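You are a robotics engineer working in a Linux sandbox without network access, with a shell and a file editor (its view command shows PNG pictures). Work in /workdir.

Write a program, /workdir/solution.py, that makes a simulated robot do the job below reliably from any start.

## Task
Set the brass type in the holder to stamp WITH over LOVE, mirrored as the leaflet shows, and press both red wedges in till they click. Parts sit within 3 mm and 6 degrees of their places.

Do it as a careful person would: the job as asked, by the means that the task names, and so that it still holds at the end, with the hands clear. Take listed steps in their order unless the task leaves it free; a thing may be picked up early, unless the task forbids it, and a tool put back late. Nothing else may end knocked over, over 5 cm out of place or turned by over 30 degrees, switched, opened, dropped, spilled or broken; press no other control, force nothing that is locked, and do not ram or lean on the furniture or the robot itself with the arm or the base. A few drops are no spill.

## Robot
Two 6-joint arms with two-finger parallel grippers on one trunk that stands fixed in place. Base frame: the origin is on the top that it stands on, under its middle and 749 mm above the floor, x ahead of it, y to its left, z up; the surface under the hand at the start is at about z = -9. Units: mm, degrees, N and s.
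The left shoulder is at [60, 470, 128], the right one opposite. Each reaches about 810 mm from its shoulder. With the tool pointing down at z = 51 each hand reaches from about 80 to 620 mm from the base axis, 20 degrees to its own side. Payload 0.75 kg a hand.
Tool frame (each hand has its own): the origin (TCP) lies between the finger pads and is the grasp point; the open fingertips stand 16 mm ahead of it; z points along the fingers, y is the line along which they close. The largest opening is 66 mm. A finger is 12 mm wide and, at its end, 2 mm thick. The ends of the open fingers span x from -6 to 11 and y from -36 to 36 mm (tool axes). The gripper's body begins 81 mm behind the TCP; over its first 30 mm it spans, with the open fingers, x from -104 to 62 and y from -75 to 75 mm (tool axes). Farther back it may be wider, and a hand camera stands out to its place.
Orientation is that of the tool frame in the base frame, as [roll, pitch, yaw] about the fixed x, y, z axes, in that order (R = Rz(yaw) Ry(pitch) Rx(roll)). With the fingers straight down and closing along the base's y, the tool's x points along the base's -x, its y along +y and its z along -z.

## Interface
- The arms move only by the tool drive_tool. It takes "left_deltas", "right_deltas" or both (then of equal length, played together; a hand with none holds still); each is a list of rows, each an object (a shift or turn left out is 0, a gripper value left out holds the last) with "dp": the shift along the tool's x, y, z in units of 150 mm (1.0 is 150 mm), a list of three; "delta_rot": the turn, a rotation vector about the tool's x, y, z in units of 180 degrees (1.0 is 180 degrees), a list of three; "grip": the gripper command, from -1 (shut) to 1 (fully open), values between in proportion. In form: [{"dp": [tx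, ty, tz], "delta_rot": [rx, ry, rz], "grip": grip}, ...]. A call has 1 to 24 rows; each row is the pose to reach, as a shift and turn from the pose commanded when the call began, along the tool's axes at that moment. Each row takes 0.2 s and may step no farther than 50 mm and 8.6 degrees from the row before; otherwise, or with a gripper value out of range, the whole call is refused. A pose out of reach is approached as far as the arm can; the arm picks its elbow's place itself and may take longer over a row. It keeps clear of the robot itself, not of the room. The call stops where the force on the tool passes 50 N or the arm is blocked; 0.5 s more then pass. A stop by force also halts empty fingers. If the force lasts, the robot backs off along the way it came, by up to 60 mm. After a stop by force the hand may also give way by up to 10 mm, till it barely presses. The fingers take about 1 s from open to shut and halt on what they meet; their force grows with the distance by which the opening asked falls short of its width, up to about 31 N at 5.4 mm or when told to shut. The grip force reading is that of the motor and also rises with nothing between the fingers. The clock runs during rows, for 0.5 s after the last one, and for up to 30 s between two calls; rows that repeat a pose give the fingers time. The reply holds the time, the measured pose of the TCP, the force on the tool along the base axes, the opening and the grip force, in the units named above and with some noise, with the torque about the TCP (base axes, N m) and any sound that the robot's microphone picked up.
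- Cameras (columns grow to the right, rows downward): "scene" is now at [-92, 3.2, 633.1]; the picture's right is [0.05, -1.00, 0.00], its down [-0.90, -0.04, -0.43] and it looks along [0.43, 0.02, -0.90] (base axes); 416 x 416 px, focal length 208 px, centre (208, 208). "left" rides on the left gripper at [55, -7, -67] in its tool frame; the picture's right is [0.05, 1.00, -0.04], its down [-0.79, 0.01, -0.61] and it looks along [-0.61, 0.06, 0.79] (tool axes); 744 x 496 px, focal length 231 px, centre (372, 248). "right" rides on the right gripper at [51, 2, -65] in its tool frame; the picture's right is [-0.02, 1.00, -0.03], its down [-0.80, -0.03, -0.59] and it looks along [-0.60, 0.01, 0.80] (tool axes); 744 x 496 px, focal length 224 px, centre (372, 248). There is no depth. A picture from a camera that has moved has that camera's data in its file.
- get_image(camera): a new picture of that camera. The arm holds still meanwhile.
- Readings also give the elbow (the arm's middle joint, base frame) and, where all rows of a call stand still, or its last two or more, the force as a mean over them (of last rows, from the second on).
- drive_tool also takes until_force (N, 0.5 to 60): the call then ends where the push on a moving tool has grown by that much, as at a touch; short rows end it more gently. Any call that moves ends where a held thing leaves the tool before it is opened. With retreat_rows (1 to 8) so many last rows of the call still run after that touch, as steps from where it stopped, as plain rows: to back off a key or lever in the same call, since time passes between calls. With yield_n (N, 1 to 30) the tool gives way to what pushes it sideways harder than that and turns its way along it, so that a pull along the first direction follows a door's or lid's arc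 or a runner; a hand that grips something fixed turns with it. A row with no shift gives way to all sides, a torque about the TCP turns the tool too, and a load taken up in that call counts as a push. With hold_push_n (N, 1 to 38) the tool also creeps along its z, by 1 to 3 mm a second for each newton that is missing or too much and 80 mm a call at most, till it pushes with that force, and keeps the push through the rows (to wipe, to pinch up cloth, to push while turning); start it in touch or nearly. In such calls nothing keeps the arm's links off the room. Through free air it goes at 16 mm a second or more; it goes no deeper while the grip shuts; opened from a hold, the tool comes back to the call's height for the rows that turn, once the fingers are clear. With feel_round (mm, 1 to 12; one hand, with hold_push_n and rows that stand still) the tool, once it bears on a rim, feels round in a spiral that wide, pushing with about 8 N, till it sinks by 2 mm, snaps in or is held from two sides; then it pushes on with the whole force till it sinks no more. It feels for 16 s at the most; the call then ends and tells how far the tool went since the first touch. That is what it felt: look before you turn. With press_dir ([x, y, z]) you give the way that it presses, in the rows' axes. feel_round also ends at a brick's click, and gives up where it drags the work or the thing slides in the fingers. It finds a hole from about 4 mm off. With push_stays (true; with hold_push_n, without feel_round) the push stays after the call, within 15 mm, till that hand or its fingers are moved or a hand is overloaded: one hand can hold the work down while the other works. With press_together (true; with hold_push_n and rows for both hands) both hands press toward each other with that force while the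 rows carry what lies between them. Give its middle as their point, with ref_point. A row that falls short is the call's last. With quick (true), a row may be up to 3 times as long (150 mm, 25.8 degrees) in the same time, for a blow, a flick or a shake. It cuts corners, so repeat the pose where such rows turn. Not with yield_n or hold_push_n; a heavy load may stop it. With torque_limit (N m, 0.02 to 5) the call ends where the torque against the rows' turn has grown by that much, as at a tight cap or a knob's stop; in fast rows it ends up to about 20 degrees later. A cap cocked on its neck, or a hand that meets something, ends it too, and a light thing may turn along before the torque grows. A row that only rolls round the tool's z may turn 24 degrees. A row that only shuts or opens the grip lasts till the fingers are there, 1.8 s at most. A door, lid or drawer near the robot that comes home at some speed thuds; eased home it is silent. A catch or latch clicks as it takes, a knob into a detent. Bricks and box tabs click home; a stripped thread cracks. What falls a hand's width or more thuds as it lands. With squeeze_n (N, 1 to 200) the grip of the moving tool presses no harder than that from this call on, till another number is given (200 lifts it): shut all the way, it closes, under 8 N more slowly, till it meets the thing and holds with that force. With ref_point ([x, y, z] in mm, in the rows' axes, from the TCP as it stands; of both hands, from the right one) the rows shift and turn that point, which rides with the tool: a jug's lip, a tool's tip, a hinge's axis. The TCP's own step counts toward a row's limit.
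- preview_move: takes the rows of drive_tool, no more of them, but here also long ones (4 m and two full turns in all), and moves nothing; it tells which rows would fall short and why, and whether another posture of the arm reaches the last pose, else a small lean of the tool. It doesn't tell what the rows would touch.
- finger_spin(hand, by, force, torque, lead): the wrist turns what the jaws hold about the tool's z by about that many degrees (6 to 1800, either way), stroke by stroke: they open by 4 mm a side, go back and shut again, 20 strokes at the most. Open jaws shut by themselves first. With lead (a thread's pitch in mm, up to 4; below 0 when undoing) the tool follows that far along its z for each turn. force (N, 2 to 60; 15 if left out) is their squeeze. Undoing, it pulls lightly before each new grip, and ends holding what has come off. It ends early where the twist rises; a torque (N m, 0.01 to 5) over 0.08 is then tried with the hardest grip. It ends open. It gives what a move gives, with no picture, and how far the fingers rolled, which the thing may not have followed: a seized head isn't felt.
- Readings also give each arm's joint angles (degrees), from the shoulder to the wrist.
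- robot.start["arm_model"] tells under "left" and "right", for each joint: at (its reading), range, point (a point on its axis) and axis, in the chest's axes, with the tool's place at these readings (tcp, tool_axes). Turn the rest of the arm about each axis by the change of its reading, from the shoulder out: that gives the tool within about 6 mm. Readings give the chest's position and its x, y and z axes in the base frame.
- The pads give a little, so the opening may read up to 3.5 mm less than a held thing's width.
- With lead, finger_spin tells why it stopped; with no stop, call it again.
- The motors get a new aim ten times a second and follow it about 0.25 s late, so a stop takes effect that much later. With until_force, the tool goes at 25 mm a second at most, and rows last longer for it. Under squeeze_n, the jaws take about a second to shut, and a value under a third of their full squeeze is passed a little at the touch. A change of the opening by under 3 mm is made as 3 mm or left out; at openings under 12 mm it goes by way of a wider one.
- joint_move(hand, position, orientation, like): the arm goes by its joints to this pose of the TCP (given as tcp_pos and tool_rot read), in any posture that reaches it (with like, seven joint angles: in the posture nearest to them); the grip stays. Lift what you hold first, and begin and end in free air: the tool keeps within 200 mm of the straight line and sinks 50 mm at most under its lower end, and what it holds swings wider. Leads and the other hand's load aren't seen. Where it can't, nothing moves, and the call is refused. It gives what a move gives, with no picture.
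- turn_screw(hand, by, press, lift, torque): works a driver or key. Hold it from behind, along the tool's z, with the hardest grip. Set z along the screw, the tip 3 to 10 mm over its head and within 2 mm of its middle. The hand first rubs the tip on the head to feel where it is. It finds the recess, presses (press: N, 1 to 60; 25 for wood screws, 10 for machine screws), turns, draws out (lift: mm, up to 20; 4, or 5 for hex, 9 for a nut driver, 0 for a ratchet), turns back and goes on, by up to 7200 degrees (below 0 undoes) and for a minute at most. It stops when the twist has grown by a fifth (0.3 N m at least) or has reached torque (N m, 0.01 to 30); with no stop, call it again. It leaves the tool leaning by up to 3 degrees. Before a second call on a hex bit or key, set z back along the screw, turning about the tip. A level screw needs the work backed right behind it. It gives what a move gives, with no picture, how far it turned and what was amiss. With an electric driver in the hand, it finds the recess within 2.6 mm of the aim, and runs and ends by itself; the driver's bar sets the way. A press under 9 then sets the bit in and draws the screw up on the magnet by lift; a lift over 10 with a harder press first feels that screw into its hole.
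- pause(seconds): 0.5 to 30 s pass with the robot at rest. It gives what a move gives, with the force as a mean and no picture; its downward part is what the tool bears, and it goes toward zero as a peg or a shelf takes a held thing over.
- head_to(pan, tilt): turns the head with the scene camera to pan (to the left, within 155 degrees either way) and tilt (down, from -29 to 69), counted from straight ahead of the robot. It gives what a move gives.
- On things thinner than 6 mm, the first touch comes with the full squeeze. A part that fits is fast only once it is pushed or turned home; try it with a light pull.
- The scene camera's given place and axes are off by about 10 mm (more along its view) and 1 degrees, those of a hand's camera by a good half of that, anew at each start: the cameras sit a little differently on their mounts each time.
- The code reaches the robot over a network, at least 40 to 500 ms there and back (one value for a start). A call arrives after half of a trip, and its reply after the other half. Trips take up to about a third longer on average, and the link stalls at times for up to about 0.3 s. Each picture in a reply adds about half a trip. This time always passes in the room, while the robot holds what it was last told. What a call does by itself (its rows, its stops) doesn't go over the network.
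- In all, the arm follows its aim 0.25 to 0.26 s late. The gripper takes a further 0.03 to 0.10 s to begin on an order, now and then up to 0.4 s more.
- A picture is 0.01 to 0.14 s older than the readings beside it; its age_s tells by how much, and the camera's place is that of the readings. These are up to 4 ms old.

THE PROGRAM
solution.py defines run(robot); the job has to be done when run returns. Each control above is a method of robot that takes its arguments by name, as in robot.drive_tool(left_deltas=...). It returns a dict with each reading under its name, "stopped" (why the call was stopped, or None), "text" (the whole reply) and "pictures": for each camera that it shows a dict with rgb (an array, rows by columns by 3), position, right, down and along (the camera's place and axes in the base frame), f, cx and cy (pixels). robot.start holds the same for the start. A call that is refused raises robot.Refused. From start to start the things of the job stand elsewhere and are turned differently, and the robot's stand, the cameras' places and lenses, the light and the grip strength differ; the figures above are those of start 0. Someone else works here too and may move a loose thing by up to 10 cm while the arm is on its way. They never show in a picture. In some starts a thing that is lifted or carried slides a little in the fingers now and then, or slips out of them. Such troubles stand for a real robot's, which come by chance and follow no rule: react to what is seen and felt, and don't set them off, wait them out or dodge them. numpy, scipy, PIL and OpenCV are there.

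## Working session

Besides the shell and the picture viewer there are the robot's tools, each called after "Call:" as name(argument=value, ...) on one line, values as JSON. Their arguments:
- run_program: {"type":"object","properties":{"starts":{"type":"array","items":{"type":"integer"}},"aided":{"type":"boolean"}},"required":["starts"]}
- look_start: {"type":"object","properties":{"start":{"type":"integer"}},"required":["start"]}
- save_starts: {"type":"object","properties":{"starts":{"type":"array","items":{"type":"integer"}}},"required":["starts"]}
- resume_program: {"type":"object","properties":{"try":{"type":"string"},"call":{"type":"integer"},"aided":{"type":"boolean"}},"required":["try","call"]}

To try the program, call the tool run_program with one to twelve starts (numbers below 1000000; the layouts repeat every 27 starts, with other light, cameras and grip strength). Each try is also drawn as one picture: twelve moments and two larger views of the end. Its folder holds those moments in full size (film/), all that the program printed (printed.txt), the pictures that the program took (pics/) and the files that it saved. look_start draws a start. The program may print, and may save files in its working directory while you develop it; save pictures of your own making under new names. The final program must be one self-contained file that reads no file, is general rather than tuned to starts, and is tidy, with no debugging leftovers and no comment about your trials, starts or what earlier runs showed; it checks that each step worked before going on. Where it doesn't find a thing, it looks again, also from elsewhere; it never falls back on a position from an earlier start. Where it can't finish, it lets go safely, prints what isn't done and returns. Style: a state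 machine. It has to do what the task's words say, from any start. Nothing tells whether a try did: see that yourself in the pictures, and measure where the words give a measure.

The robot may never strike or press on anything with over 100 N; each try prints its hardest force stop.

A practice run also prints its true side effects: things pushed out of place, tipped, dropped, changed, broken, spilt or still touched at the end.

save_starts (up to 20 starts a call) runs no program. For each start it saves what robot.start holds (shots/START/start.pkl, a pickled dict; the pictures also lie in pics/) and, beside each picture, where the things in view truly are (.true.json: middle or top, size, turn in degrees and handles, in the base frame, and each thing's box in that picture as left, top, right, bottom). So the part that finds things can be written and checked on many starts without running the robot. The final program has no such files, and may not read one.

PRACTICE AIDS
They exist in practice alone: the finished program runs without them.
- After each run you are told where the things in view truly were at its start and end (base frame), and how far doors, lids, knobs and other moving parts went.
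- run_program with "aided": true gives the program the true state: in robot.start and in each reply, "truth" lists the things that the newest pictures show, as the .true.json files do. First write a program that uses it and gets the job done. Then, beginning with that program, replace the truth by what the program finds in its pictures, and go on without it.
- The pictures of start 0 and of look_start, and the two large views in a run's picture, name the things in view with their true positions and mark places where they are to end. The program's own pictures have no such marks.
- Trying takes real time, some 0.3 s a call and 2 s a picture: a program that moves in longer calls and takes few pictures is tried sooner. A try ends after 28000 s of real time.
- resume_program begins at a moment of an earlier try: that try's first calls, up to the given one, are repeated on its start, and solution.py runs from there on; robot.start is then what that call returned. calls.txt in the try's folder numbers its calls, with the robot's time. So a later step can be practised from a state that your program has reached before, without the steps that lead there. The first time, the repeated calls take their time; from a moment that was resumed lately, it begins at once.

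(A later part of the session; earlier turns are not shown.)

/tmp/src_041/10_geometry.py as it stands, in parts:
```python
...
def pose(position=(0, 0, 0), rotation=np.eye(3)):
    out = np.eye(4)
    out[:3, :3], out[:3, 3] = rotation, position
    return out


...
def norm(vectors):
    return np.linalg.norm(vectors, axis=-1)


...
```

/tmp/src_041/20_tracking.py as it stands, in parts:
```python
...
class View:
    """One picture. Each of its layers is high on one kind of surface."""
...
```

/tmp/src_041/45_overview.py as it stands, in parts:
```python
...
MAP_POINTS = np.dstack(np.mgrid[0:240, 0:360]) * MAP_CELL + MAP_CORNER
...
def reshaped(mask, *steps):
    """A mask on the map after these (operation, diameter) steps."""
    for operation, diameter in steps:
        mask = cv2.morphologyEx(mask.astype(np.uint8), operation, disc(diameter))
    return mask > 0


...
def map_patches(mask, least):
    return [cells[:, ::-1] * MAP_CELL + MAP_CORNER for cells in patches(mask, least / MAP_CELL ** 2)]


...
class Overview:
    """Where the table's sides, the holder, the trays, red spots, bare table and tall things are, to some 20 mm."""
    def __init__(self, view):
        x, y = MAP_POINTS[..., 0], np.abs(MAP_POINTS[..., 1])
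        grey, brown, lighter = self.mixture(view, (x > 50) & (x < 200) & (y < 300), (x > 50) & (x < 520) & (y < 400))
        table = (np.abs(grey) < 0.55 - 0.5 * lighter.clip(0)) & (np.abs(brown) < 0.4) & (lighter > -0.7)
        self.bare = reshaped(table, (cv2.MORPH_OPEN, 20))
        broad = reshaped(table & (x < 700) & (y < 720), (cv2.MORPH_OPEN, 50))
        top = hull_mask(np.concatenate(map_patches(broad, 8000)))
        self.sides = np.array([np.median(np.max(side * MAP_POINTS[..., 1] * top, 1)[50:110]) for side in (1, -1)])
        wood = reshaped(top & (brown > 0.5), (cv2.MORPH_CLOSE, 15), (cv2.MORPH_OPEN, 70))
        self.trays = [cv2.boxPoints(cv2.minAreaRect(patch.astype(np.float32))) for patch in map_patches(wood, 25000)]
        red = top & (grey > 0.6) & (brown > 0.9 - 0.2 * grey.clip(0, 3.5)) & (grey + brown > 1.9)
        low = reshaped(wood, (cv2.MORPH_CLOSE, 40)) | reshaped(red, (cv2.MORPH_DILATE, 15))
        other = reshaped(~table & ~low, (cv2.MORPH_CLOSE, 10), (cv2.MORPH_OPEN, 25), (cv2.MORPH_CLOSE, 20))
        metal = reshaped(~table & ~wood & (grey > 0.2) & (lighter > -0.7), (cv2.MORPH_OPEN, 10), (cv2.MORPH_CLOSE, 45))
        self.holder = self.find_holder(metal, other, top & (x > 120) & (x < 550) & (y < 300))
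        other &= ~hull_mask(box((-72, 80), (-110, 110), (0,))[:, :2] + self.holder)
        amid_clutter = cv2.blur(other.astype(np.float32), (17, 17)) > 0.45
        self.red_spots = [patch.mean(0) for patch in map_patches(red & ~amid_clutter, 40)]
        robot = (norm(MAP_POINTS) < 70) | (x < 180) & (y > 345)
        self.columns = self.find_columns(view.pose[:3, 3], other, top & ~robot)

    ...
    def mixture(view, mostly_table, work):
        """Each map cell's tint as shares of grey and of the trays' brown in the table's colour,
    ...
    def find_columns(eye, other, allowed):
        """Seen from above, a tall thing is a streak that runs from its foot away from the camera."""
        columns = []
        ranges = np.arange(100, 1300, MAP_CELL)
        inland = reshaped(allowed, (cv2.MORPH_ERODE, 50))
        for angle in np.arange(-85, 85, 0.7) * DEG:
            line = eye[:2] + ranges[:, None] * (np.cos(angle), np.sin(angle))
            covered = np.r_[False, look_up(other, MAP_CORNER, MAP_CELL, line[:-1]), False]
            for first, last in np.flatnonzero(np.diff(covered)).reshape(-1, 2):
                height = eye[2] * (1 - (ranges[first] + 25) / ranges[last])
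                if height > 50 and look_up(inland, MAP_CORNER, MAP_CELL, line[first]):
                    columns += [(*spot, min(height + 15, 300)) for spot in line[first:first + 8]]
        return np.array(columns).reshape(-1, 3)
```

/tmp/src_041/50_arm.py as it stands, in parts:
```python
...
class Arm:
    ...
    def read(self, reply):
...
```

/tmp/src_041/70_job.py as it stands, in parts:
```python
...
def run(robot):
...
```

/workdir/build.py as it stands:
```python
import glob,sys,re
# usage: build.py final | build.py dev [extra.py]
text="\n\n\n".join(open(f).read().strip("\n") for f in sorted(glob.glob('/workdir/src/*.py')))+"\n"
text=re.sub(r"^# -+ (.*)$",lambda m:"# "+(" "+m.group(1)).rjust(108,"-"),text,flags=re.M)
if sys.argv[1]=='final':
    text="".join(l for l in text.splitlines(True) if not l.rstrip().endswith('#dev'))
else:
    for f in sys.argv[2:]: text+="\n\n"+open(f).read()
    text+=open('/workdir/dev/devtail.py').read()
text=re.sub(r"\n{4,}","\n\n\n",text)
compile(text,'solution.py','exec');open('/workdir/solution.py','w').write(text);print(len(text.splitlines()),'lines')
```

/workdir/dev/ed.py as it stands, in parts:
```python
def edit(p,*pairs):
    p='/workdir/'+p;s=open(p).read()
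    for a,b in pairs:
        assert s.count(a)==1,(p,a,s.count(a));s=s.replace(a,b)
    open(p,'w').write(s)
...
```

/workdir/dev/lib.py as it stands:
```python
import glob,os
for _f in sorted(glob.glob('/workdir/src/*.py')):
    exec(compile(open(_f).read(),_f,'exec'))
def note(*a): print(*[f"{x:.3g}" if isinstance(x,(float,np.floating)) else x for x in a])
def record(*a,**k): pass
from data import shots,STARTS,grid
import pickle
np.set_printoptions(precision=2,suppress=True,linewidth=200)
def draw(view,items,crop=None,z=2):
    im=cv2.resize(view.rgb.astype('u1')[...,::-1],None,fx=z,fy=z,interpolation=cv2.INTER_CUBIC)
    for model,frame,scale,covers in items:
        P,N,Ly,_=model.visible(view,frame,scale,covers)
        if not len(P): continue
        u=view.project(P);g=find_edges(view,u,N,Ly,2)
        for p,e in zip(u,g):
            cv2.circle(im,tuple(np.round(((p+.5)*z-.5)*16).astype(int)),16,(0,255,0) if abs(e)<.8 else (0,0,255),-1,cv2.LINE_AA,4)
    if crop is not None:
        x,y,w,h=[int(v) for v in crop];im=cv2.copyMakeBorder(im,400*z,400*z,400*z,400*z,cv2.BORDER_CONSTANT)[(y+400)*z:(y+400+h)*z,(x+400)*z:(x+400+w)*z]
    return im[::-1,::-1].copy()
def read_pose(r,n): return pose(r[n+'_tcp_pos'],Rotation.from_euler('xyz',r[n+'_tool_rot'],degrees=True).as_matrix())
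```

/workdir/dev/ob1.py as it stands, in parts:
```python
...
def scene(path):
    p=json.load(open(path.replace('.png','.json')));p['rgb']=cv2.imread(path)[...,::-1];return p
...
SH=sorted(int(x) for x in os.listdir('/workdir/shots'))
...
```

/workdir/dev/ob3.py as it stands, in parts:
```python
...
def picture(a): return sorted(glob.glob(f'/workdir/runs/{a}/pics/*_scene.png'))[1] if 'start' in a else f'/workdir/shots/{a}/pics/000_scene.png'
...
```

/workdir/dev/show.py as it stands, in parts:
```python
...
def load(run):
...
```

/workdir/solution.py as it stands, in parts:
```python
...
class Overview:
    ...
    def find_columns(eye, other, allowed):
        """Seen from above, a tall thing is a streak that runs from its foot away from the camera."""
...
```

View /tmp/m.png

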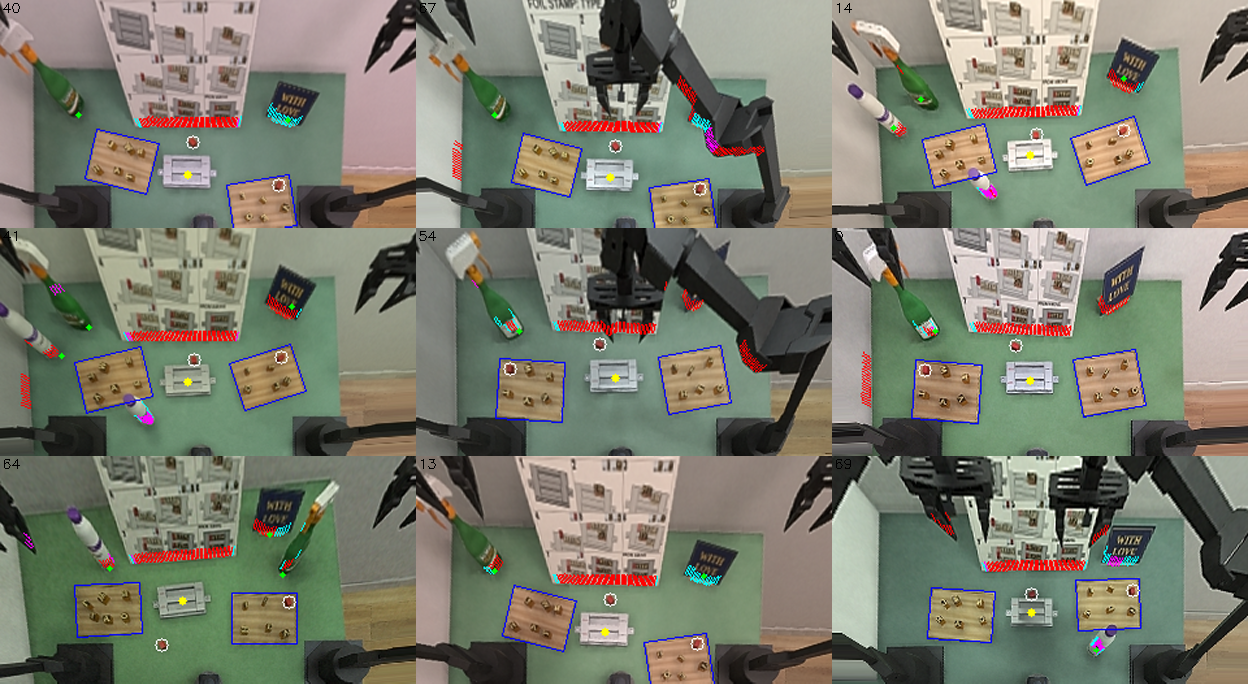

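```bash
cd /workdir && cat dev/ed.py && cd dev && cat > ob4.py <<'E'
# dumps trays / holder / red spots / columns for all pictures, to compare versions
from ob3 import *
keys=[str(s) for s in SH]+[os.path.basename(d) for d in sorted(glob.glob('/workdir/runs/0[2-9]*_start*')) if len(glob.glob(d+'/pics/*_scene.png'))>1]
out={}
for a in keys:
    o=Overview(View(scene(picture(a))));out[a]=dict(trays=o.trays,holder=o.holder,red=o.red_spots,columns=o.columns,sides=o.sides)
pickle.dump(out,open(sys.argv[1],'wb'));print(len(out))
if len(sys.argv)>2:
    old=pickle.load(open(sys.argv[2],'rb'))
    for a,n in out.items():
        if a not in old: continue
        o=old[a];m=[]
        if len(o['trays'])!=len(n['trays']) or any(norm(np.sort(x,0)-np.sort(y,0)).max()>6 for x,y in zip(o['trays'],n['trays'])): m.append('trays')
        if norm(o['holder']-n['holder'])>6: m.append('holder')
        if len(o['red'])!=len(n['red']): m.append(f"red {len(o['red'])}->{len(n['red'])}")
        d=norm(n['columns'][:,None,:2]-o['columns'][:,:2]).min(1)
        if (d>40).any(): m.append(f"new columns at {n['columns'][d.argmax()].round()}")
        if m: print(a,m)
E
python3 ob4.py /tmp/ov_old.pkl && python3 - <<'E'
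p='/workdir/src/45_overview.py';s=open(p).read()
s=s.replace("""        wood = reshaped(top & (brown > 0.5), (cv2.MORPH_CLOSE, 15), (cv2.MORPH_OPEN, 70))
""","""        deep_green = reshaped(grey < -0.8, (cv2.MORPH_OPEN, 50))
        wood = reshaped(top & (brown > 0.5) & ~deep_green, (cv2.MORPH_CLOSE, 15), (cv2.MORPH_OPEN, 70))
""")
s=s.replace('''        """Seen from above, a tall thing is a streak that runs from its foot away from the camera."""
''','''        """Seen from above, a tall thing is a streak that runs from its foot away from the camera.
        Its top may overhang, so all of its foot gets the full height."""
''')
s=s.replace("""        return np.array(columns).reshape(-1, 3)
""","""        feet, heights = np.split(np.array(columns).reshape(-1, 3), [2], 1)
        return np.c_[feet, [heights[norm(feet - foot) < 35].max() for foot in feet]]
""")
open(p,'w').write(s)
E
python3 ob1.py; python3 ob4.py /tmp/ov_new.pkl /tmp/ov_old.pkl; python3 ob3.py 40 67 14 41 54 0 64 13 041_start216
```

```text
def edit(p,*pairs):
    p='/workdir/'+p;s=open(p).read()
    for a,b in pairs:
        assert s.count(a)==1,(p,a,s.count(a));s=s.replace(a,b)
    open(p,'w').write(s)
def between(p,a,b,new):
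    p='/workdir/'+p;s=open(p).read();i=s.index(a);j=len(s) if b is None else s.index(b,i+1)
    open(p,'w').write(s[:i]+new+s[j:])
186
glue remover bottle 54:40 64:36 75:32 10:32 0:32 16:30 73:28 70:28 27:28 59:22 37:22 32:22 29:20 67:14 51:14 43:14 40:14 14:14 13:14 5:14 68:10 41:10 19:10 2:10
glue bottle 69:32 72:30 35:28 72:22 62:22 18:22 45:20 10:20 66:14 60:14 45:14 41:14 18:14 68:10 68:10 64:10 42:10 39:10 37:10 33:10 15:10 14:10 12:10 6:10
framed proof 32:28 5:28 35:22 10:22 62:20 50:20 27:20 13:20 11:20 76:14 43:14 37:14 16:14 64:10 41:10 40:10 31:10 14:10
186
14 ['new columns at [502. 418. 300.]']
40 ['new columns at [479. 557. 120.]']
41 ['new columns at [528. 468. 286.]']
60 ['new columns at [500. 635. 229.]']
67 ['new columns at [501. 450. 295.]']
74 ['new columns at [418. 474. 300.]']
020_start14 ['new columns at [502. 420. 300.]']
021_start14 ['new columns at [502. 420. 300.]']
031_start114 ['new columns at [487. 639. 238.]']
036_start40 ['new columns at [474. 540. 278.]']
041_start209 ['new columns at [391. 482. 300.]']
041_start211 ['new columns at [583. 322. 297.]']
```

View /tmp/m.png

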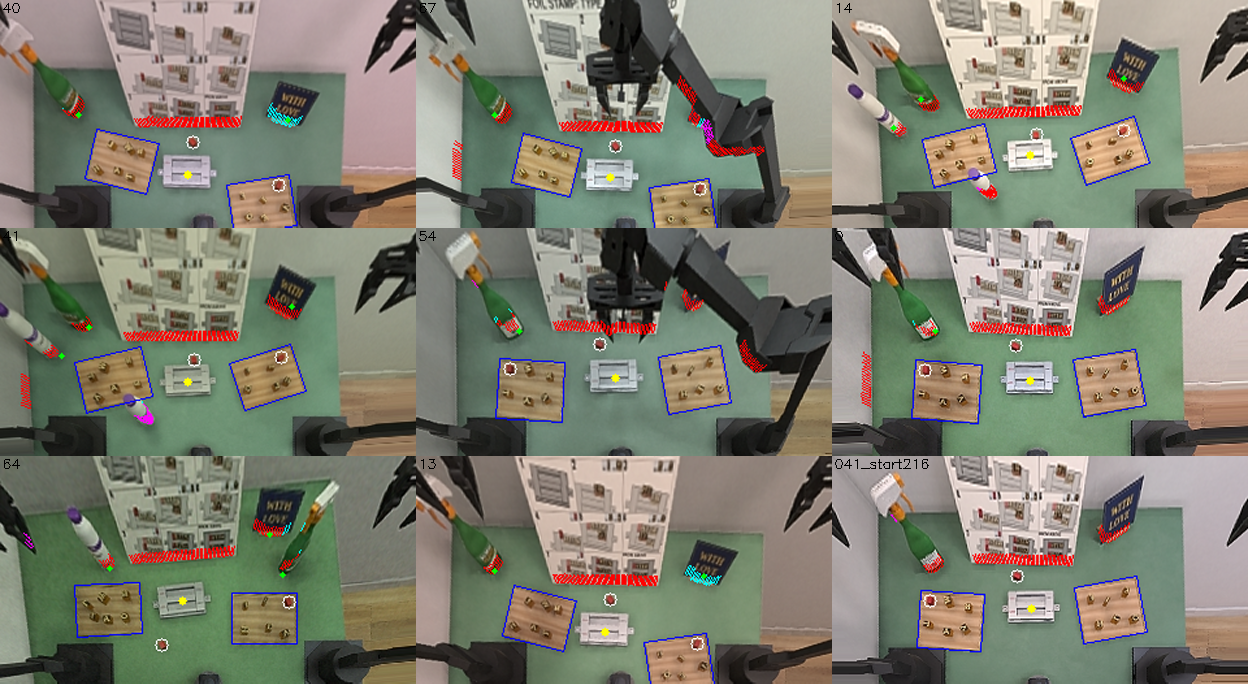

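```bash
cd /workdir/dev && python3 - <<'E'
from ed import *
edit('src/45_overview.py',("other = reshaped(~table & ~low, (cv2.MORPH_CLOSE, 10), (cv2.MORPH_OPEN, 25), (cv2.MORPH_CLOSE, 20))",
"""unlike = ~table | reshaped(np.abs(grey) > 0.8, (cv2.MORPH_CLOSE, 30))
        other = reshaped(unlike & ~low, (cv2.MORPH_CLOSE, 10), (cv2.MORPH_OPEN, 25), (cv2.MORPH_CLOSE, 20))"""))
E
python3 ob1.py; python3 ob4.py /tmp/ov_new2.pkl /tmp/ov_new.pkl
cat > ob5.py <<'E'
from ob3 import *
D=pickle.load(open(sys.argv[1],'rb'));R=[]
for a,o in D.items():
    v=View(scene(picture(a)));x,y=MAP_POINTS[...,0],np.abs(MAP_POINTS[...,1]);g,b,l=Overview.mixture(v,(x>50)&(x<200)&(y<300),(x>50)&(x<520)&(y<400))
    for p in map_patches(reshaped((g<-0.8)&(x>300),(cv2.MORPH_CLOSE,15)),5000):
        r=norm(p-v.pose[:2,3]);foot=p[r<r.min()+40].mean(0)
        if abs(foot[1])>650 or foot[0]>680: continue
        c=o['columns'];c=c[c[:,2]>215];R.append((norm(c[:,:2]-foot).min().round(),a,foot.round()))
print(len(R));[print(r) for r in sorted(R,key=lambda r:-r[0])[:12]]
E
python3 ob5.py /tmp/ov_new2.pkl
```

```text
glue remover bottle 54:40 64:36 10:32 0:32 16:30 73:28 27:28 70:22 59:22 37:22 32:22 75:20 67:14 43:14 40:14 29:14 14:14 13:14 5:14 68:10 51:10 41:10 19:10 2:10
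glue bottle 69:32 72:30 35:28 72:22 62:22 18:22 45:20 10:20 66:14 60:14 45:14 41:14 18:14 68:10 68:10 64:10 42:10 39:10 37:10 33:10 15:10 14:10 12:10 6:10
framed proof 32:28 5:28 35:22 10:22 62:20 50:20 27:20 13:20 11:20 76:14 43:14 37:14 16:14 64:10 41:10 40:10 31:10 14:10
186
14 ['new columns at [431. 618. 262.]']
47 ['new columns at [458. 552. 268.]']
74 ['new columns at [505. 571. 256.]']
76 ['new columns at [ 600. -237.  291.]']
036_start40 ['new columns at [579. 526. 238.]']
041_start209 ['new columns at [475. 582. 258.]']
109
(np.float64(193.0), '35', array([575., 525.]))
(np.float64(54.0), '24', array([560., 591.]))
(np.float64(45.0), '041_start213', array([530., 559.]))
(np.float64(43.0), '78', array([545., 562.]))
(np.float64(41.0), '51', array([568., 588.]))
(np.float64(41.0), '025_start105', array([561., 602.]))
(np.float64(39.0), '27', array([533., 437.]))
(np.float64(39.0), '023_start0', array([551., 461.]))
(np.float64(37.0), '041_start216', array([516., 437.]))
(np.float64(33.0), '0', array([552., 460.]))
(np.float64(32.0), '48', array([634., 456.]))
(np.float64(31.0), '037_start51', array([552., 586.]))
```

```bash
cd /workdir/dev && python3 - <<'E'
from ed import *
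edit('src/45_overview.py',("""unlike = ~table | reshaped(np.abs(grey) > 0.8, (cv2.MORPH_CLOSE, 30))
        other = reshaped(unlike & ~low,""","other = reshaped(~table & ~low,"))
E
python3 ob5.py /tmp/ov_new.pkl; python3 - <<'E'
import pickle,subprocess,shutil
D=pickle.load(open('/tmp/ov_new.pkl','rb'));by={}
for a in D:
    if 'start' in a: by[int(a.split('start')[1])%27]=a
print(sorted(set(range(27))-set(by)))
ks=[by.get(i,str(i)) for i in range(27)]+['35']
subprocess.run(['python3','ob3.py',*ks[:14]]);shutil.copy('/tmp/m.png','/tmp/m1.png')
subprocess.run(['python3','ob3.py',*ks[14:]]);shutil.copy('/tmp/m.png','/tmp/m2.png')
E
```

```text
109
(np.float64(193.0), '35', array([575., 525.]))
(np.float64(54.0), '24', array([560., 591.]))
(np.float64(45.0), '041_start213', array([530., 559.]))
(np.float64(42.0), '78', array([545., 562.]))
(np.float64(41.0), '51', array([568., 588.]))
(np.float64(41.0), '025_start105', array([561., 602.]))
(np.float64(39.0), '023_start0', array([551., 461.]))
(np.float64(38.0), '27', array([533., 437.]))
(np.float64(37.0), '041_start216', array([516., 437.]))
(np.float64(33.0), '0', array([552., 460.]))
(np.float64(32.0), '48', array([634., 456.]))
(np.float64(31.0), '037_start51', array([552., 586.]))
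[]
```

View /tmp/m1.png

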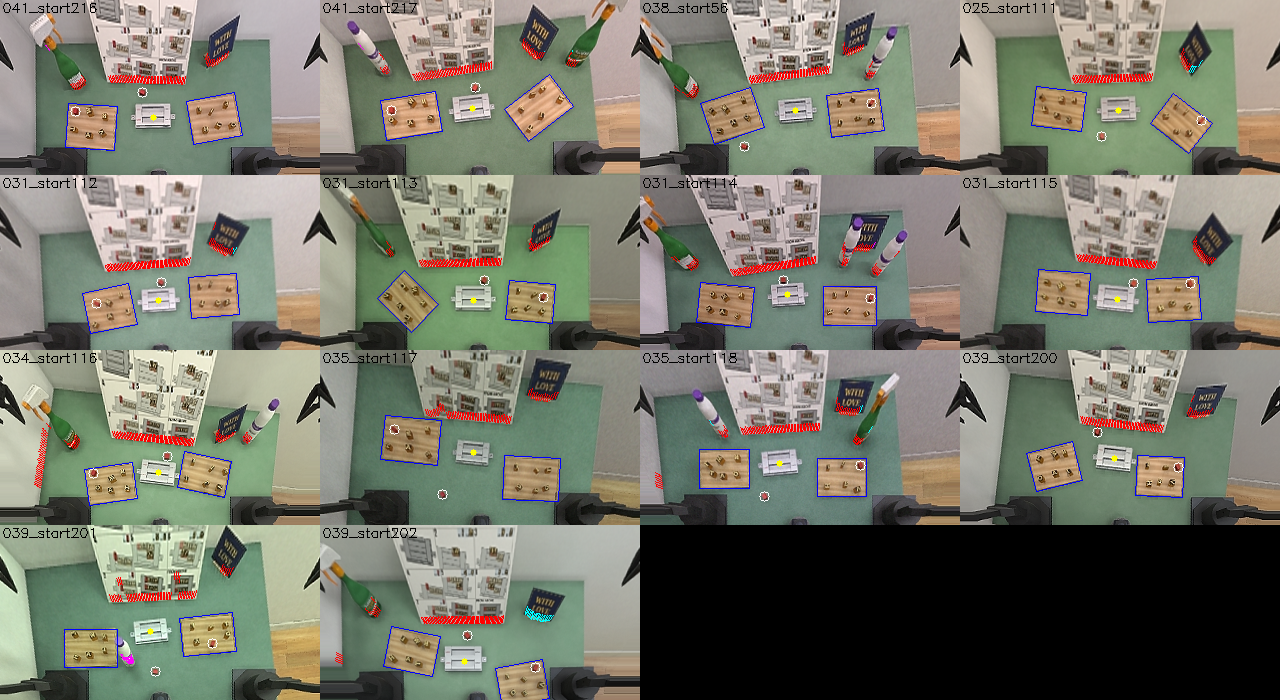

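View /tmp/m2.png

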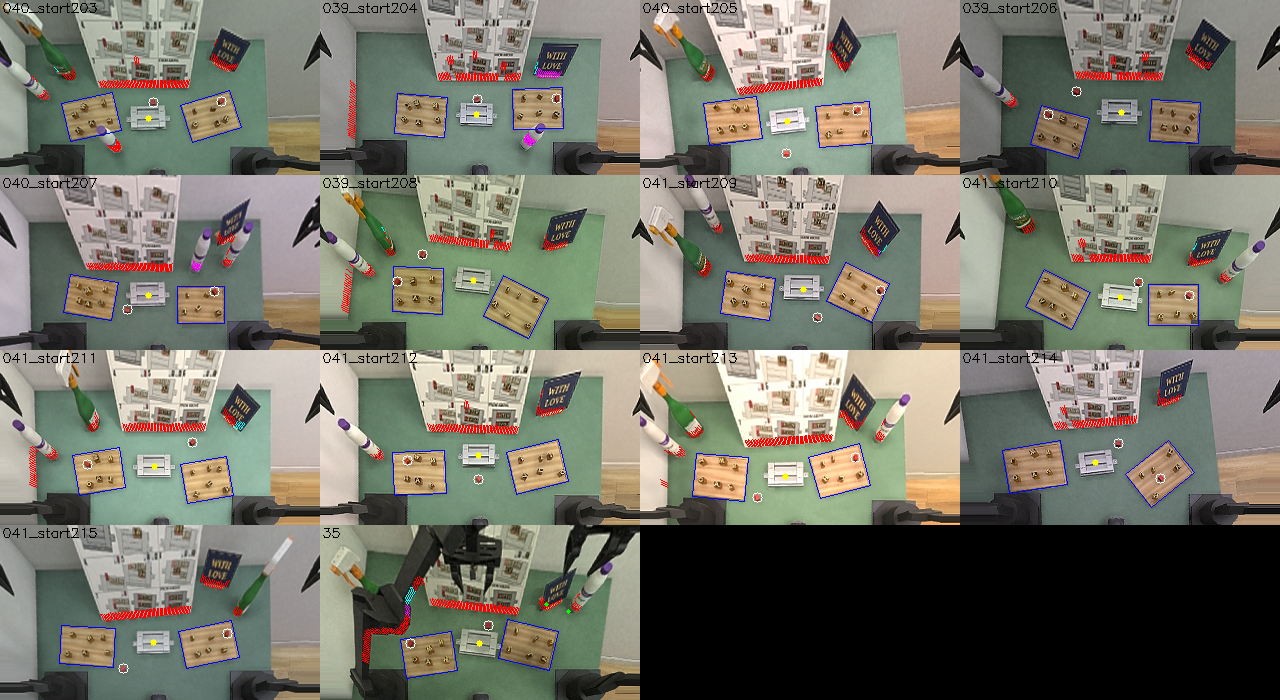

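```bash
cd /workdir/dev && cat > ob6.py <<'E'
from lib import *
D=pickle.load(open('/tmp/ov_new.pkl','rb'));by={}
num=lambda a:int(a.split('start')[-1])
for a in D: by.setdefault(num(a)%27,[]).append(a)
def anchors(o):
    t=sorted((k.mean(0) for k in o['trays']),key=lambda c:c[1]);return np.array(t+[o['holder']]) if len(t)==2 else None
R=[]
for L,ks in by.items():
    ref=[a for a in ks if 'start' in a][-1];A=anchors(D[ref]);c=D[ref]['columns'];c=c[(abs(c[:,1])<620)&(c[:,0]<560)]
    for a in ks:
        B=anchors(D[a])
        if B is None or 'start' not in a: continue
        za,zb=(A-A.mean(0))@(1,1j),(B-B.mean(0))@(1,1j);r=np.exp(1j*np.angle(zb@za.conj()))
        z=((c[:,:2]-A.mean(0))@(1,1j))*r;p=np.c_[z.real,z.imag]+B.mean(0)
        d=norm(p[:,None]-D[a]['columns'][:,:2]).min(1);R.append((int(d.max()),a,ref,p[d.argmax()].round()))
print(len(R));[print(r) for r in sorted(R,key=lambda r:-r[0])[:14]]
E
python3 ob6.py; python3 - <<'E'
from lib import *
print(Overview.find_columns(np.array([0,0,630.]),np.zeros((240,360),bool),np.ones((240,360),bool)).shape)
E
cd .. && python3 build.py final && awk 'length>120' solution.py | wc -l && python3 dev/unused.py; diff /tmp/solution_041.py solution.py
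```

```text
106
(496, '022_start15', '039_start204', array([193., 629.]))
(496, '023_start15', '039_start204', array([194., 629.]))
(496, '036_start42', '039_start204', array([199., 610.]))
(495, '034_start123', '039_start204', array([198., 623.]))
(240, '024_start35', '034_start116', array([242., 613.]))
(161, '023_start22', '041_start211', array([193., 624.]))
(161, '037_start49', '041_start211', array([171., 619.]))
(161, '038_start49', '041_start211', array([171., 619.]))
(155, '025_start103', '041_start211', array([189., 634.]))
(76, '020_start14', '040_start203', array([472., 601.]))
(76, '021_start14', '040_start203', array([471., 601.]))
(67, '025_start102', '041_start210', array([542., 178.]))
(66, '022_start21', '041_start210', array([550., 167.]))
(66, '037_start51', '041_start213', array([ 564., -420.]))
(0, 3)
2180 lines
0
unused def run
921c921,922
<         wood = reshaped(top & (brown > 0.5), (cv2.MORPH_CLOSE, 15), (cv2.MORPH_OPEN, 70))
---
>         deep_green = reshaped(grey < -0.8, (cv2.MORPH_OPEN, 50))
>         wood = reshaped(top & (brown > 0.5) & ~deep_green, (cv2.MORPH_CLOSE, 15), (cv2.MORPH_OPEN, 70))
959c960,961
<         """Seen from above, a tall thing is a streak that runs from its foot away from the camera."""
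---
>         """Seen from above, a tall thing is a streak that runs from its foot away from the camera.
>         Its top may overhang, so all of its foot gets the full height."""
970c972,973
<         return np.array(columns).reshape(-1, 3)
---
>         feet, heights = np.split(np.array(columns).reshape(-1, 3), [2], 1)
>         return np.c_[feet, [heights[norm(feet - foot) < 35].max() for foot in feet]]
```

```bash
cd /workdir && cp solution.py /tmp/solution_042.py && cp -r src /tmp/src_042 && md5sum solution.py
```

```text
f1bafaf3eec37e03fedb0f16a9b44623  solution.py
```

Call:
run_program(starts=[218,219,220,221,222,223,224,225,226])

```text
start 218: the program ran to its end; ended at 667 s after 338 calls; force stops 0; side effects: none; picture: runs/042_start218/film.png
truly, at the start (base frame, mm): letter w type middle [333.0, 373.0, 13.0], turned 46.0 degrees; letter i type middle [388.0, -247.0, 13.0], turned -27.0 degrees; letter t type middle [320.0, 438.0, 13.0], turned 49.0 degrees; letter h type middle [226.0, 399.0, 13.0], turned -2.0 degrees; letter l type middle [272.0, -185.0, 13.0], turned 85.0 degrees; letter o type middle [293.0, 266.0, 13.0], turned -33.0 degrees; letter v type middle [281.0, -338.0, 13.0], turned 89.0 degrees; letter e type middle [296.0, -274.0, 13.0], turned 16.0 degrees; locking wedge middle [154.0, 282.0, 5.0], turned 163.0 degrees; locking wedge middle [371.0, -336.0, 13.0], turned -124.0 degrees; letter f type middle [368.0, -182.0, 14.0], turned -83.0 degrees; letter n type middle [379.0, 288.0, 13.0], turned -71.0 degrees; letter a type middle [265.0, 331.0, 13.0], turned -71.0 degrees; wooden type tray middle [310.0, 346.0, 2.0], turned -71.0 degrees; type setting leaflet middle [592.0, 73.0, 128.0],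 turned -82.0 degrees; wooden type tray middle [331.0, -264.0, 2.0], turned -83.0 degrees
truly, at the end (base frame, mm): letter w type middle [362.0, -1.0, 21.0], turned -85.0 degrees; letter i type middle [360.0, 19.0, 21.0], turned -85.0 degrees; letter t type middle [359.0, 35.0, 21.0], turned -85.0 degrees; letter h type middle [357.0, 56.0, 21.0], turned -85.0 degrees; letter l type middle [315.0, -11.0, 21.0], turned -85.0 degrees; letter o type middle [314.0, 9.0, 21.0], turned -85.0 degrees; letter v type middle [312.0, 33.0, 21.0], turned -85.0 degrees; letter e type middle [310.0, 54.0, 21.0], turned -84.0 degrees; locking wedge middle [308.0, 71.0, 20.0], turned 96.0 degrees; locking wedge middle [355.0, 76.0, 20.0], turned 96.0 degrees; glue remover bottle middle [443.0, 543.0, 110.0], turned 161.0 degrees; letter a type middle [265.0, 330.0, 13.0], turned -71.0 degrees; wooden type tray middle [310.0, 346.0, 2.0], turned -71.0 degrees; letter n type middle [379.0, 288.0, 13.0], turned -71.0 degrees; glue bottle middle [519.0, -327.0, 84.0], turned 179.0 degrees; wooden type tray middle [331.0, -264.0, 2.0], turned -83.0 degrees
PICK: the right arm was stopped: stopped in row 8 (right hand): the held thing left the tool; the commanded pose is now the measured one

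start 219: the program ran to its end; ended at 774 s after 376 calls; force stops 0; side effects: none; picture: runs/042_start219/film.png
truly, at the start (base frame, mm): letter w type middle [386.0, 286.0, 9.0], turned -5.0 degrees; letter i type middle [332.0, -321.0, 9.0], turned -134.0 degrees; letter t type middle [337.0, 368.0, 9.0], turned 93.0 degrees; letter h type middle [311.0, -222.0, 9.0], turned 6.0 degrees; letter l type middle [397.0, 383.0, 9.0], turned 36.0 degrees; letter o type middle [291.0, 251.0, 9.0], turned 98.0 degrees; letter v type middle [228.0, -336.0, 9.0], turned -102.0 degrees; letter e type middle [236.0, -276.0, 9.0], turned -7.0 degrees; locking wedge middle [214.0, 92.0, 1.0], turned 98.0 degrees; locking wedge middle [287.0, -393.0, 9.0], turned 49.0 degrees; letter n type middle [385.0, 227.0, 9.0], turned -96.0 degrees; letter a type middle [309.0, 309.0, 9.0], turned -96.0 degrees; type setting leaflet middle [579.0, 44.0, 120.0], turned -88.0 degrees; wooden type tray middle [351.0, 304.0, -3.0], turned -96.0 degrees; letter f type middle [362.0, -274.0, 9.0], turned -128.0 degrees; wooden type tray middle [284.0, -305.0, -3.0], turned -128.0 degrees
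truly, at the end (base frame, mm): letter w type middle [375.0, -25.0, 17.0], turned -87.0 degrees; letter i type middle [374.0, -4.0, 17.0], turned 93.0 degrees; letter t type middle [373.0, 12.0, 17.0], turned -87.0 degrees; letter h type middle [372.0, 34.0, 17.0], turned -87.0 degrees; letter l type middle [327.0, -33.0, 17.0], turned -87.0 degrees; letter o type middle [325.0, -12.0, 17.0], turned 93.0 degrees; letter v type middle [324.0, 12.0, 17.0], turned -87.0 degrees; letter e type middle [323.0, 34.0, 17.0], turned -87.0 degrees; locking wedge middle [322.0, 53.0, 16.0], turned -87.0 degrees; locking wedge middle [371.0, 55.0, 16.0], turned 93.0 degrees; letter a type middle [309.0, 309.0, 9.0], turned -96.0 degrees; wooden type tray middle [284.0, -305.0, -3.0], turned -128.0 degrees; wooden type tray middle [351.0, 304.0, -3.0], turned -96.0 degrees; letter f type middle [362.0, -274.0, 9.0], turned -128.0 degrees; letter n type middle [385.0, 227.0, 9.0], turned -96.0 degrees; framed proof middle [596.0, -344.0, 42.0], turned -153.0 degrees
PICK: the wedge is no longer where it was

start 220: the program ran to its end; ended at 651 s after 348 calls; force stops 0; side effects: none; picture: runs/042_start220/film.png
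truly, at the start (base frame, mm): letter w type middle [260.0, 260.0, 9.0], turned 56.0 degrees; letter i type middle [349.0, -247.0, 9.0], turned 72.0 degrees; letter t type middle [251.0, -204.0, 9.0], turned 76.0 degrees; letter h type middle [149.0, 327.0, 9.0], turned -121.0 degrees; letter l type middle [213.0, 163.0, 9.0], turned -73.0 degrees; letter o type middle [252.0, -281.0, 9.0], turned 161.0 degrees; letter v type middle [256.0, -327.0, 9.0], turned 112.0 degrees; letter e type middle [324.0, -341.0, 9.0], turned -13.0 degrees; locking wedge middle [366.0, -2.0, 0.0], turned -34.0 degrees; locking wedge middle [254.0, 319.0, 8.0], turned 156.0 degrees; letter n type middle [296.0, 201.0, 9.0], turned -78.0 degrees; type setting leaflet middle [542.0, 73.0, 129.0], turned -87.0 degrees; letter f type middle [338.0, -194.0, 8.0], turned -86.0 degrees; wooden type tray middle [236.0, 262.0, -3.0], turned -78.0 degrees; letter a type middle [190.0, 252.0, 9.0], turned -78.0 degrees; wooden type tray middle [296.0, -269.0, -3.0], turned -86.0 degrees
truly, at the end (base frame, mm): letter w type middle [301.0, -24.0, 16.0], turned -87.0 degrees; letter i type middle [300.0, -3.0, 16.0], turned 93.0 degrees; letter t type middle [299.0, 13.0, 16.0], turned -87.0 degrees; letter h type middle [298.0, 35.0, 16.0], turned 93.0 degrees; letter l type middle [253.0, -32.0, 16.0], turned -87.0 degrees; letter o type middle [252.0, -11.0, 16.0], turned -87.0 degrees; letter v type middle [250.0, 13.0, 16.0], turned -87.0 degrees; letter e type middle [249.0, 35.0, 16.0], turned -87.0 degrees; locking wedge middle [249.0, 53.0, 15.0], turned 93.0 degrees; locking wedge middle [297.0, 56.0, 15.0], turned 93.0 degrees; wooden type tray middle [296.0, -269.0, -3.0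], turned -86.0 degrees; wooden type tray middle [236.0, 262.0, -3.0], turned -78.0 degrees; letter a type middle [190.0, 252.0, 9.0], turned -78.0 degrees; letter n type middle [296.0, 201.0, 9.0], turned -78.0 degrees; letter f type middle [338.0, -194.0, 8.0], turned -86.0 degrees; framed proof middle [556.0, -312.0, 43.0], turned -117.0 degrees
INSERT: the wedge sits oddly in the fingers

start 221: the program ran to its end; ended at 752 s after 353 calls; force stops 0; side effects: none; picture: runs/042_start221/film.png
truly, at the start (base frame, mm): letter w type middle [317.0, 311.0, 10.0], turned 3.0 degrees; letter i type middle [293.0, -279.0, 10.0], turned 29.0 degrees; letter t type middle [179.0, 346.0, 10.0], turned 150.0 degrees; letter h type middle [220.0, -179.0, 10.0], turned -172.0 degrees; letter l type middle [334.0, 364.0, 10.0], turned -49.0 degrees; letter o type middle [212.0, -317.0, 10.0], turned -45.0 degrees; letter v type middle [288.0, 447.0, 10.0], turned -9.0 degrees; letter e type middle [230.0, -246.0, 10.0], turned -143.0 degrees; locking wedge middle [375.0, -31.0, 1.0], turned -122.0 degrees; locking wedge middle [283.0, -325.0, 9.0], turned 69.0 degrees; framed proof middle [581.0, -312.0, 41.0], turned -60.0 degrees; wooden type tray middle [266.0, -267.0, -3.0], turned -95.0 degrees; letter n type middle [253.0, 272.0, 9.0], turned -134.0 degrees; letter a type middle [238.0, 384.0, 8.0], turned -134.0 degrees; wooden type tray middle [270.0, 354.0, -3.0], turned -134.0 degrees; letter f type middle [316.0, -200.0, 10.0], turned -95.0 degrees
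truly, at the end (base frame, mm): letter w type middle [308.0, -14.0, 18.0], turned -90.0 degrees; letter i type middle [308.0, 9.0, 18.0], turned 90.0 degrees; letter t type middle [308.0, 26.0, 18.0], turned -90.0 degrees; letter h type middle [308.0, 49.0, 18.0], turned 90.0 degrees; letter l type middle [257.0, -19.0, 18.0], turned -91.0 degrees; letter o type middle [257.0, 3.0, 18.0], turned 90.0 degrees; letter v type middle [258.0, 29.0, 18.0], turned -91.0 degrees; letter e type middle [257.0, 52.0, 18.0], turned -91.0 degrees; locking wedge middle [257.0, 71.0, 17.0], turned 89.0 degrees; locking wedge middle [309.0, 71.0, 17.0], turned -91.0 degrees; letter a type middle [238.0, 384.0, 8.0], turned -134.0 degrees; wooden type tray middle [270.0, 354.0, -3.0], turned -134.0 degrees; glue remover bottle middle [527.0, 449.0, 105.0], turned 45.0 degrees; letter n type middle [253.0, 272.0, 9.0], turned -134.0 degrees; wooden type tray middle [266.0, -267.0, -3.0], turned -95.0 degrees; letter f type middle [316.0, -200.0, 10.0], turned -95.0 degrees

start 222: the program ran to its end; ended at 959 s after 401 calls; force stops 0; side effects: none; picture: runs/042_start222/film.png
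truly, at the start (base frame, mm): letter w type middle [278.0, 350.0, 13.0], turned 123.0 degrees; letter i type middle [289.0, -234.0, 13.0], turned -97.0 degrees; letter t type middle [204.0, -236.0, 13.0], turned 46.0 degrees; letter h type middle [202.0, -152.0, 13.0], turned 6.0 degrees; letter l type middle [190.0, -329.0, 13.0], turned 112.0 degrees; letter o type middle [291.0, 408.0, 13.0], turned 109.0 degrees; letter v type middle [222.0, 425.0, 13.0], turned 30.0 degrees; letter e type middle [187.0, 293.0, 13.0], turned 57.0 degrees; locking wedge middle [364.0, 72.0, 5.0], turned 180.0 degrees; locking wedge middle [264.0, -349.0, 12.0], turned -107.0 degrees; type setting leaflet middle [515.0, 126.0, 131.0], turned -82.0 degrees; letter n type middle [285.0, 274.0, 14.0], turned -96.0 degrees; letter f type middle [282.0, -176.0, 13.0], turned -92.0 degrees; glue bottle middle [449.0, -221.0, 84.0], turned -164.0 degrees; wooden type tray middle [251.0, 356.0, 2.0], turned -96.0 degrees; letter a type middle [208.0, 361.0, 13.0], turned -96.0 degrees
truly, at the end (base frame, mm): letter w type middle [316.0, 18.0, 20.0], turned -87.0 degrees; letter i type middle [315.0, 37.0, 20.0], turned 93.0 degrees; letter t type middle [314.0, 52.0, 20.0], turned -87.0 degrees; letter h type middle [312.0, 73.0, 20.0], turned -87.0 degrees; letter l type middle [271.0, 10.0, 20.0], turned -87.0 degrees; letter o type middle [270.0, 29.0, 20.0], turned 93.0 degrees; letter v type middle [269.0, 52.0, 20.0], turned -87.0 degrees; letter e type middle [268.0, 72.0, 20.0], turned -87.0 degrees; locking wedge middle [266.0, 90.0, 19.0], turned 93.0 degrees; locking wedge middle [312.0, 92.0, 19.0], turned -87.0 degrees; glue bottle middle [401.0, -381.0, 84.0],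 turned -150.0 degrees; glue remover bottle middle [457.0, 518.0, 110.0], turned 118.0 degrees; letter a type middle [208.0, 361.0, 13.0], turned -96.0 degrees; wooden type tray middle [251.0, 356.0, 2.0], turned -96.0 degrees; letter n type middle [285.0, 274.0, 14.0], turned -96.0 degrees; wooden type tray middle [236.0, -252.0, 2.0], turned -92.0 degrees
PICK: the L is no longer where it was

start 223: the program ran to its end; ended at 820 s after 356 calls; force stops 0; side effects: none; picture: runs/042_start223/film.png
truly, at the start (base frame, mm): letter w type middle [343.0, 272.0, 13.0], turned 125.0 degrees; letter i type middle [325.0, -295.0, 13.0], turned -10.0 degrees; letter t type middle [364.0, 344.0, 13.0], turned -11.0 degrees; letter h type middle [230.0, -209.0, 13.0], turned -71.0 degrees; letter l type middle [256.0, 217.0, 13.0], turned 165.0 degrees; letter o type middle [253.0, -266.0, 13.0], turned -166.0 degrees; letter v type middle [237.0, -342.0, 13.0], turned 29.0 degrees; letter e type middle [294.0, 355.0, 13.0], turned -32.0 degrees; locking wedge middle [359.0, -82.0, 4.0], turned -125.0 degrees; locking wedge middle [346.0, -351.0, 12.0], turned -69.0 degrees; type setting leaflet middle [550.0, -4.0, 121.0], turned -97.0 degrees; letter f type middle [324.0, -199.0, 12.0], turned -88.0 degrees; letter n type middle [361.0, 192.0, 11.0], turned -95.0 degrees; letter a type middle [275.0, 276.0, 12.0], turned -95.0 degrees; wooden type tray middle [321.0, 272.0, 0.0], turned -95.0 degrees; wooden type tray middle [281.0, -278.0, 0.0], turned -88.0 degrees
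truly, at the end (base frame, mm): letter w type middle [307.0, -34.0, 20.0], turned -96.0 degrees; letter i type middle [310.0, -11.0, 20.0], turned 84.0 degrees; letter t type middle [312.0, 6.0, 20.0], turned -96.0 degrees; letter h type middle [314.0, 29.0, 20.0], turned 84.0 degrees; letter l type middle [256.0, -34.0, 20.0], turned -96.0 degrees; letter o type middle [258.0, -12.0, 20.0], turned -96.0 degrees; letter v type middle [260.0, 14.0, 20.0], turned -96.0 degrees; letter e type middle [263.0, 37.0, 20.0], turned -96.0 degrees; locking wedge middle [266.0, 57.0, 20.0], turned 84.0 degrees; locking wedge middle [317.0, 51.0, 20.0], turned 84.0 degrees; letter a type middle [275.0, 276.0, 12.0], turned -95.0 degrees; wooden type tray middle [281.0, -278.0, 0.0], turned -88.0 degrees; wooden type tray middle [321.0, 272.0, 0.0], turned -95.0 degrees; framed proof middle [522.0, -437.0, 47.0], turned -146.0 degrees; letter f type middle [324.0, -199.0, 12.0], turned -88.0 degrees; letter n type middle [361.0, 192.0, 11.0], turned -95.0 degrees

start 224: the program ran to its end; ended at 686 s after 324 calls; force stops 0; side effects: none; picture: runs/042_start224/film.png
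truly, at the start (base frame, mm): letter w type middle [255.0, 245.0, 12.0], turned 119.0 degrees; letter i type middle [304.0, -259.0, 12.0], turned 46.0 degrees; letter t type middle [254.0, -131.0, 12.0], turned -98.0 degrees; letter h type middle [206.0, 168.0, 12.0], turned -88.0 degrees; letter l type middle [227.0, -231.0, 12.0], turned 26.0 degrees; letter o type middle [206.0, 314.0, 12.0], turned 95.0 degrees; letter v type middle [207.0, -296.0, 12.0], turned 166.0 degrees; letter e type middle [288.0, -329.0, 12.0], turned -80.0 degrees; locking wedge middle [375.0, -34.0, 3.0], turned 174.0 degrees; locking wedge middle [283.0, 337.0, 11.0], turned 64.0 degrees; type setting leaflet middle [551.0, 27.0, 131.0], turned -96.0 degrees; glue bottle middle [463.0, -445.0, 81.0], turned 137.0 degrees; framed proof middle [501.0, -335.0, 43.0], turned -61.0 degrees; letter n type middle [288.0, 189.0, 11.0], turned -82.0 degrees; letter f type middle [340.0, -166.0, 12.0], turned -102.0 degrees; wooden type tray middle [283.0, -229.0, -1.0], turned -102.0 degrees
truly, at the end (base frame, mm): letter w type middle [311.0, -28.0, 19.0], turned -97.0 degrees; letter i type middle [313.0, -6.0, 19.0], turned 83.0 degrees; letter t type middle [315.0, 10.0, 19.0], turned -97.0 degrees; letter h type middle [317.0, 33.0, 19.0], turned -97.0 degrees; letter l type middle [260.0, -28.0, 19.0], turned -97.0 degrees; letter o type middle [263.0, -6.0, 19.0], turned -97.0 degrees; letter v type middle [265.0, 19.0, 19.0], turned -97.0 degrees; letter e type middle [268.0, 41.0, 19.0], turned -97.0 degrees; locking wedge middle [271.0, 60.0, 19.0], turned 83.0 degrees; locking wedge middle [320.0, 54.0, 19.0], turned 83.0 degrees; glue remover bottle middle [445.0, 456.0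, 107.0], turned -31.0 degrees; glue bottle middle [463.0, -445.0, 81.0], turned 137.0 degrees; wooden type tray middle [236.0, 256.0, -1.0], turned -82.0 degrees; letter a type middle [194.0, 251.0, 12.0], turned -82.0 degrees; framed proof middle [501.0, -335.0, 43.0], turned -61.0 degrees; wooden type tray middle [283.0, -229.0, -1.0], turned -102.0 degrees

start 225: the program ran to its end; ended at 652 s after 345 calls; force stops 0; side effects: none; picture: runs/042_start225/film.png
truly, at the start (base frame, mm): letter w type middle [426.0, 351.0, 9.0], turned -172.0 degrees; letter i type middle [266.0, -262.0, 9.0], turned 131.0 degrees; letter t type middle [333.0, 259.0, 9.0], turned -137.0 degrees; letter h type middle [367.0, 450.0, 9.0], turned -14.0 degrees; letter l type middle [268.0, -317.0, 9.0], turned -179.0 degrees; letter o type middle [182.0, -309.0, 9.0], turned 18.0 degrees; letter v type middle [185.0, -179.0, 9.0], turned -56.0 degrees; letter e type middle [169.0, -260.0, 9.0], turned 167.0 degrees; locking wedge middle [149.0, 192.0, 1.0], turned -56.0 degrees; locking wedge middle [447.0, 421.0, 8.0], turned -39.0 degrees; letter n type middle [448.0, 264.0, 10.0], turned -95.0 degrees; letter a type middle [363.0, 352.0, 9.0], turned -95.0 degrees; wooden type tray middle [409.0, 348.0, -2.0], turned -95.0 degrees; letter f type middle [282.0, -163.0, 10.0], turned -92.0 degrees; wooden type tray middle [233.0, -242.0, -2.0], turned -92.0 degrees; type setting leaflet middle [607.0, 65.0, 127.0], turned -94.0 degrees
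truly, at the end (base frame, mm): letter w type middle [370.0, 11.0, 15.0], turned -95.0 degrees; letter i type middle [372.0, 31.0, 15.0], turned -95.0 degrees; letter t type middle [373.0, 46.0, 15.0], turned -95.0 degrees; letter h type middle [375.0, 66.0, 15.0], turned -95.0 degrees; letter l type middle [324.0, 10.0, 15.0], turned -95.0 degrees; letter o type middle [326.0, 29.0, 15.0], turned -95.0 degrees; letter v type middle [328.0, 52.0, 15.0], turned -95.0 degrees; letter e type middle [330.0, 72.0, 15.0], turned -95.0 degrees; locking wedge middle [331.0, 89.0, 15.0], turned 86.0 degrees; locking wedge middle [376.0, 85.0, 15.0], turned -95.0 degrees; letter a type middle [363.0, 352.0, 9.0], turned -95.0 degrees; wooden type tray middle [409.0, 348.0, -2.0], turned -95.0 degrees; wooden type tray middle [233.0, -242.0, -2.0], turned -92.0 degrees; letter n type middle [448.0, 264.0, 10.0], turned -95.0 degrees; letter f type middle [282.0, -163.0, 10.0], turned -92.0 degrees

start 226: the program ran to its end; ended at 890 s after 409 calls; force stops 0; side effects: none; picture: runs/042_start226/film.png
truly, at the start (base frame, mm): letter w type middle [326.0, 386.0, 15.0], turned 146.0 degrees; letter i type middle [307.0, -208.0, 15.0], turned 66.0 degrees; letter t type middle [259.0, 421.0, 15.0], turned -105.0 degrees; letter h type middle [201.0, -133.0, 15.0], turned -2.0 degrees; letter l type middle [303.0, 445.0, 15.0], turned 140.0 degrees; letter o type middle [255.0, 306.0, 15.0], turned 107.0 degrees; letter v type middle [186.0, -280.0, 15.0], turned 109.0 degrees; letter e type middle [211.0, -221.0, 15.0], turned 84.0 degrees; locking wedge middle [155.0, 171.0, 6.0], turned -62.0 degrees; locking wedge middle [301.0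, -292.0, 14.0], turned 109.0 degrees; letter f type middle [292.0, -137.0, 15.0], turned -90.0 degrees; glue bottle middle [463.0, 375.0, 85.0], turned -13.0 degrees; wooden type tray middle [250.0, -210.0, 3.0], turned -90.0 degrees; letter a type middle [248.0, 372.0, 14.0], turned -88.0 degrees; type setting leaflet middle [562.0, 98.0, 123.0], turned -87.0 degrees; wooden type tray middle [290.0, 373.0, 3.0], turned -88.0 degrees
truly, at the end (base frame, mm): letter w type middle [347.0, 64.0, 22.0], turned -84.0 degrees; letter i type middle [345.0, 86.0, 22.0], turned -84.0 degrees; letter t type middle [343.0, 102.0, 22.0], turned -84.0 degrees; letter h type middle [341.0, 124.0, 22.0], turned -84.0 degrees; letter l type middle [299.0, 54.0, 22.0], turned -85.0 degrees; letter o type middle [297.0, 75.0, 22.0], turned 95.0 degrees; letter v type middle [294.0, 100.0, 22.0], turned -85.0 degrees; letter e type middle [292.0, 122.0, 22.0], turned -84.0 degrees; locking wedge middle [291.0, 140.0, 22.0], turned 95.0 degrees; locking wedge middle [339.0, 145.0, 22.0], turned 97.0 degrees; glue bottle middle [463.0, 375.0, 85.0], turned -13.0 degrees; letter a type middle [248.0, 372.0, 14.0], turned -88.0 degrees; wooden type tray middle [290.0, 373.0, 3.0], turned -88.0 degrees; glue remover bottle middle [442.0, -292.0, 111.0], turned -43.0 degrees; letter n type middle [335.0, 302.0, 15.0], turned -88.0 degrees; wooden type tray middle [250.0, -210.0, 3.0], turned -90.0 degrees
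PICK: the I is no longer where it was
```

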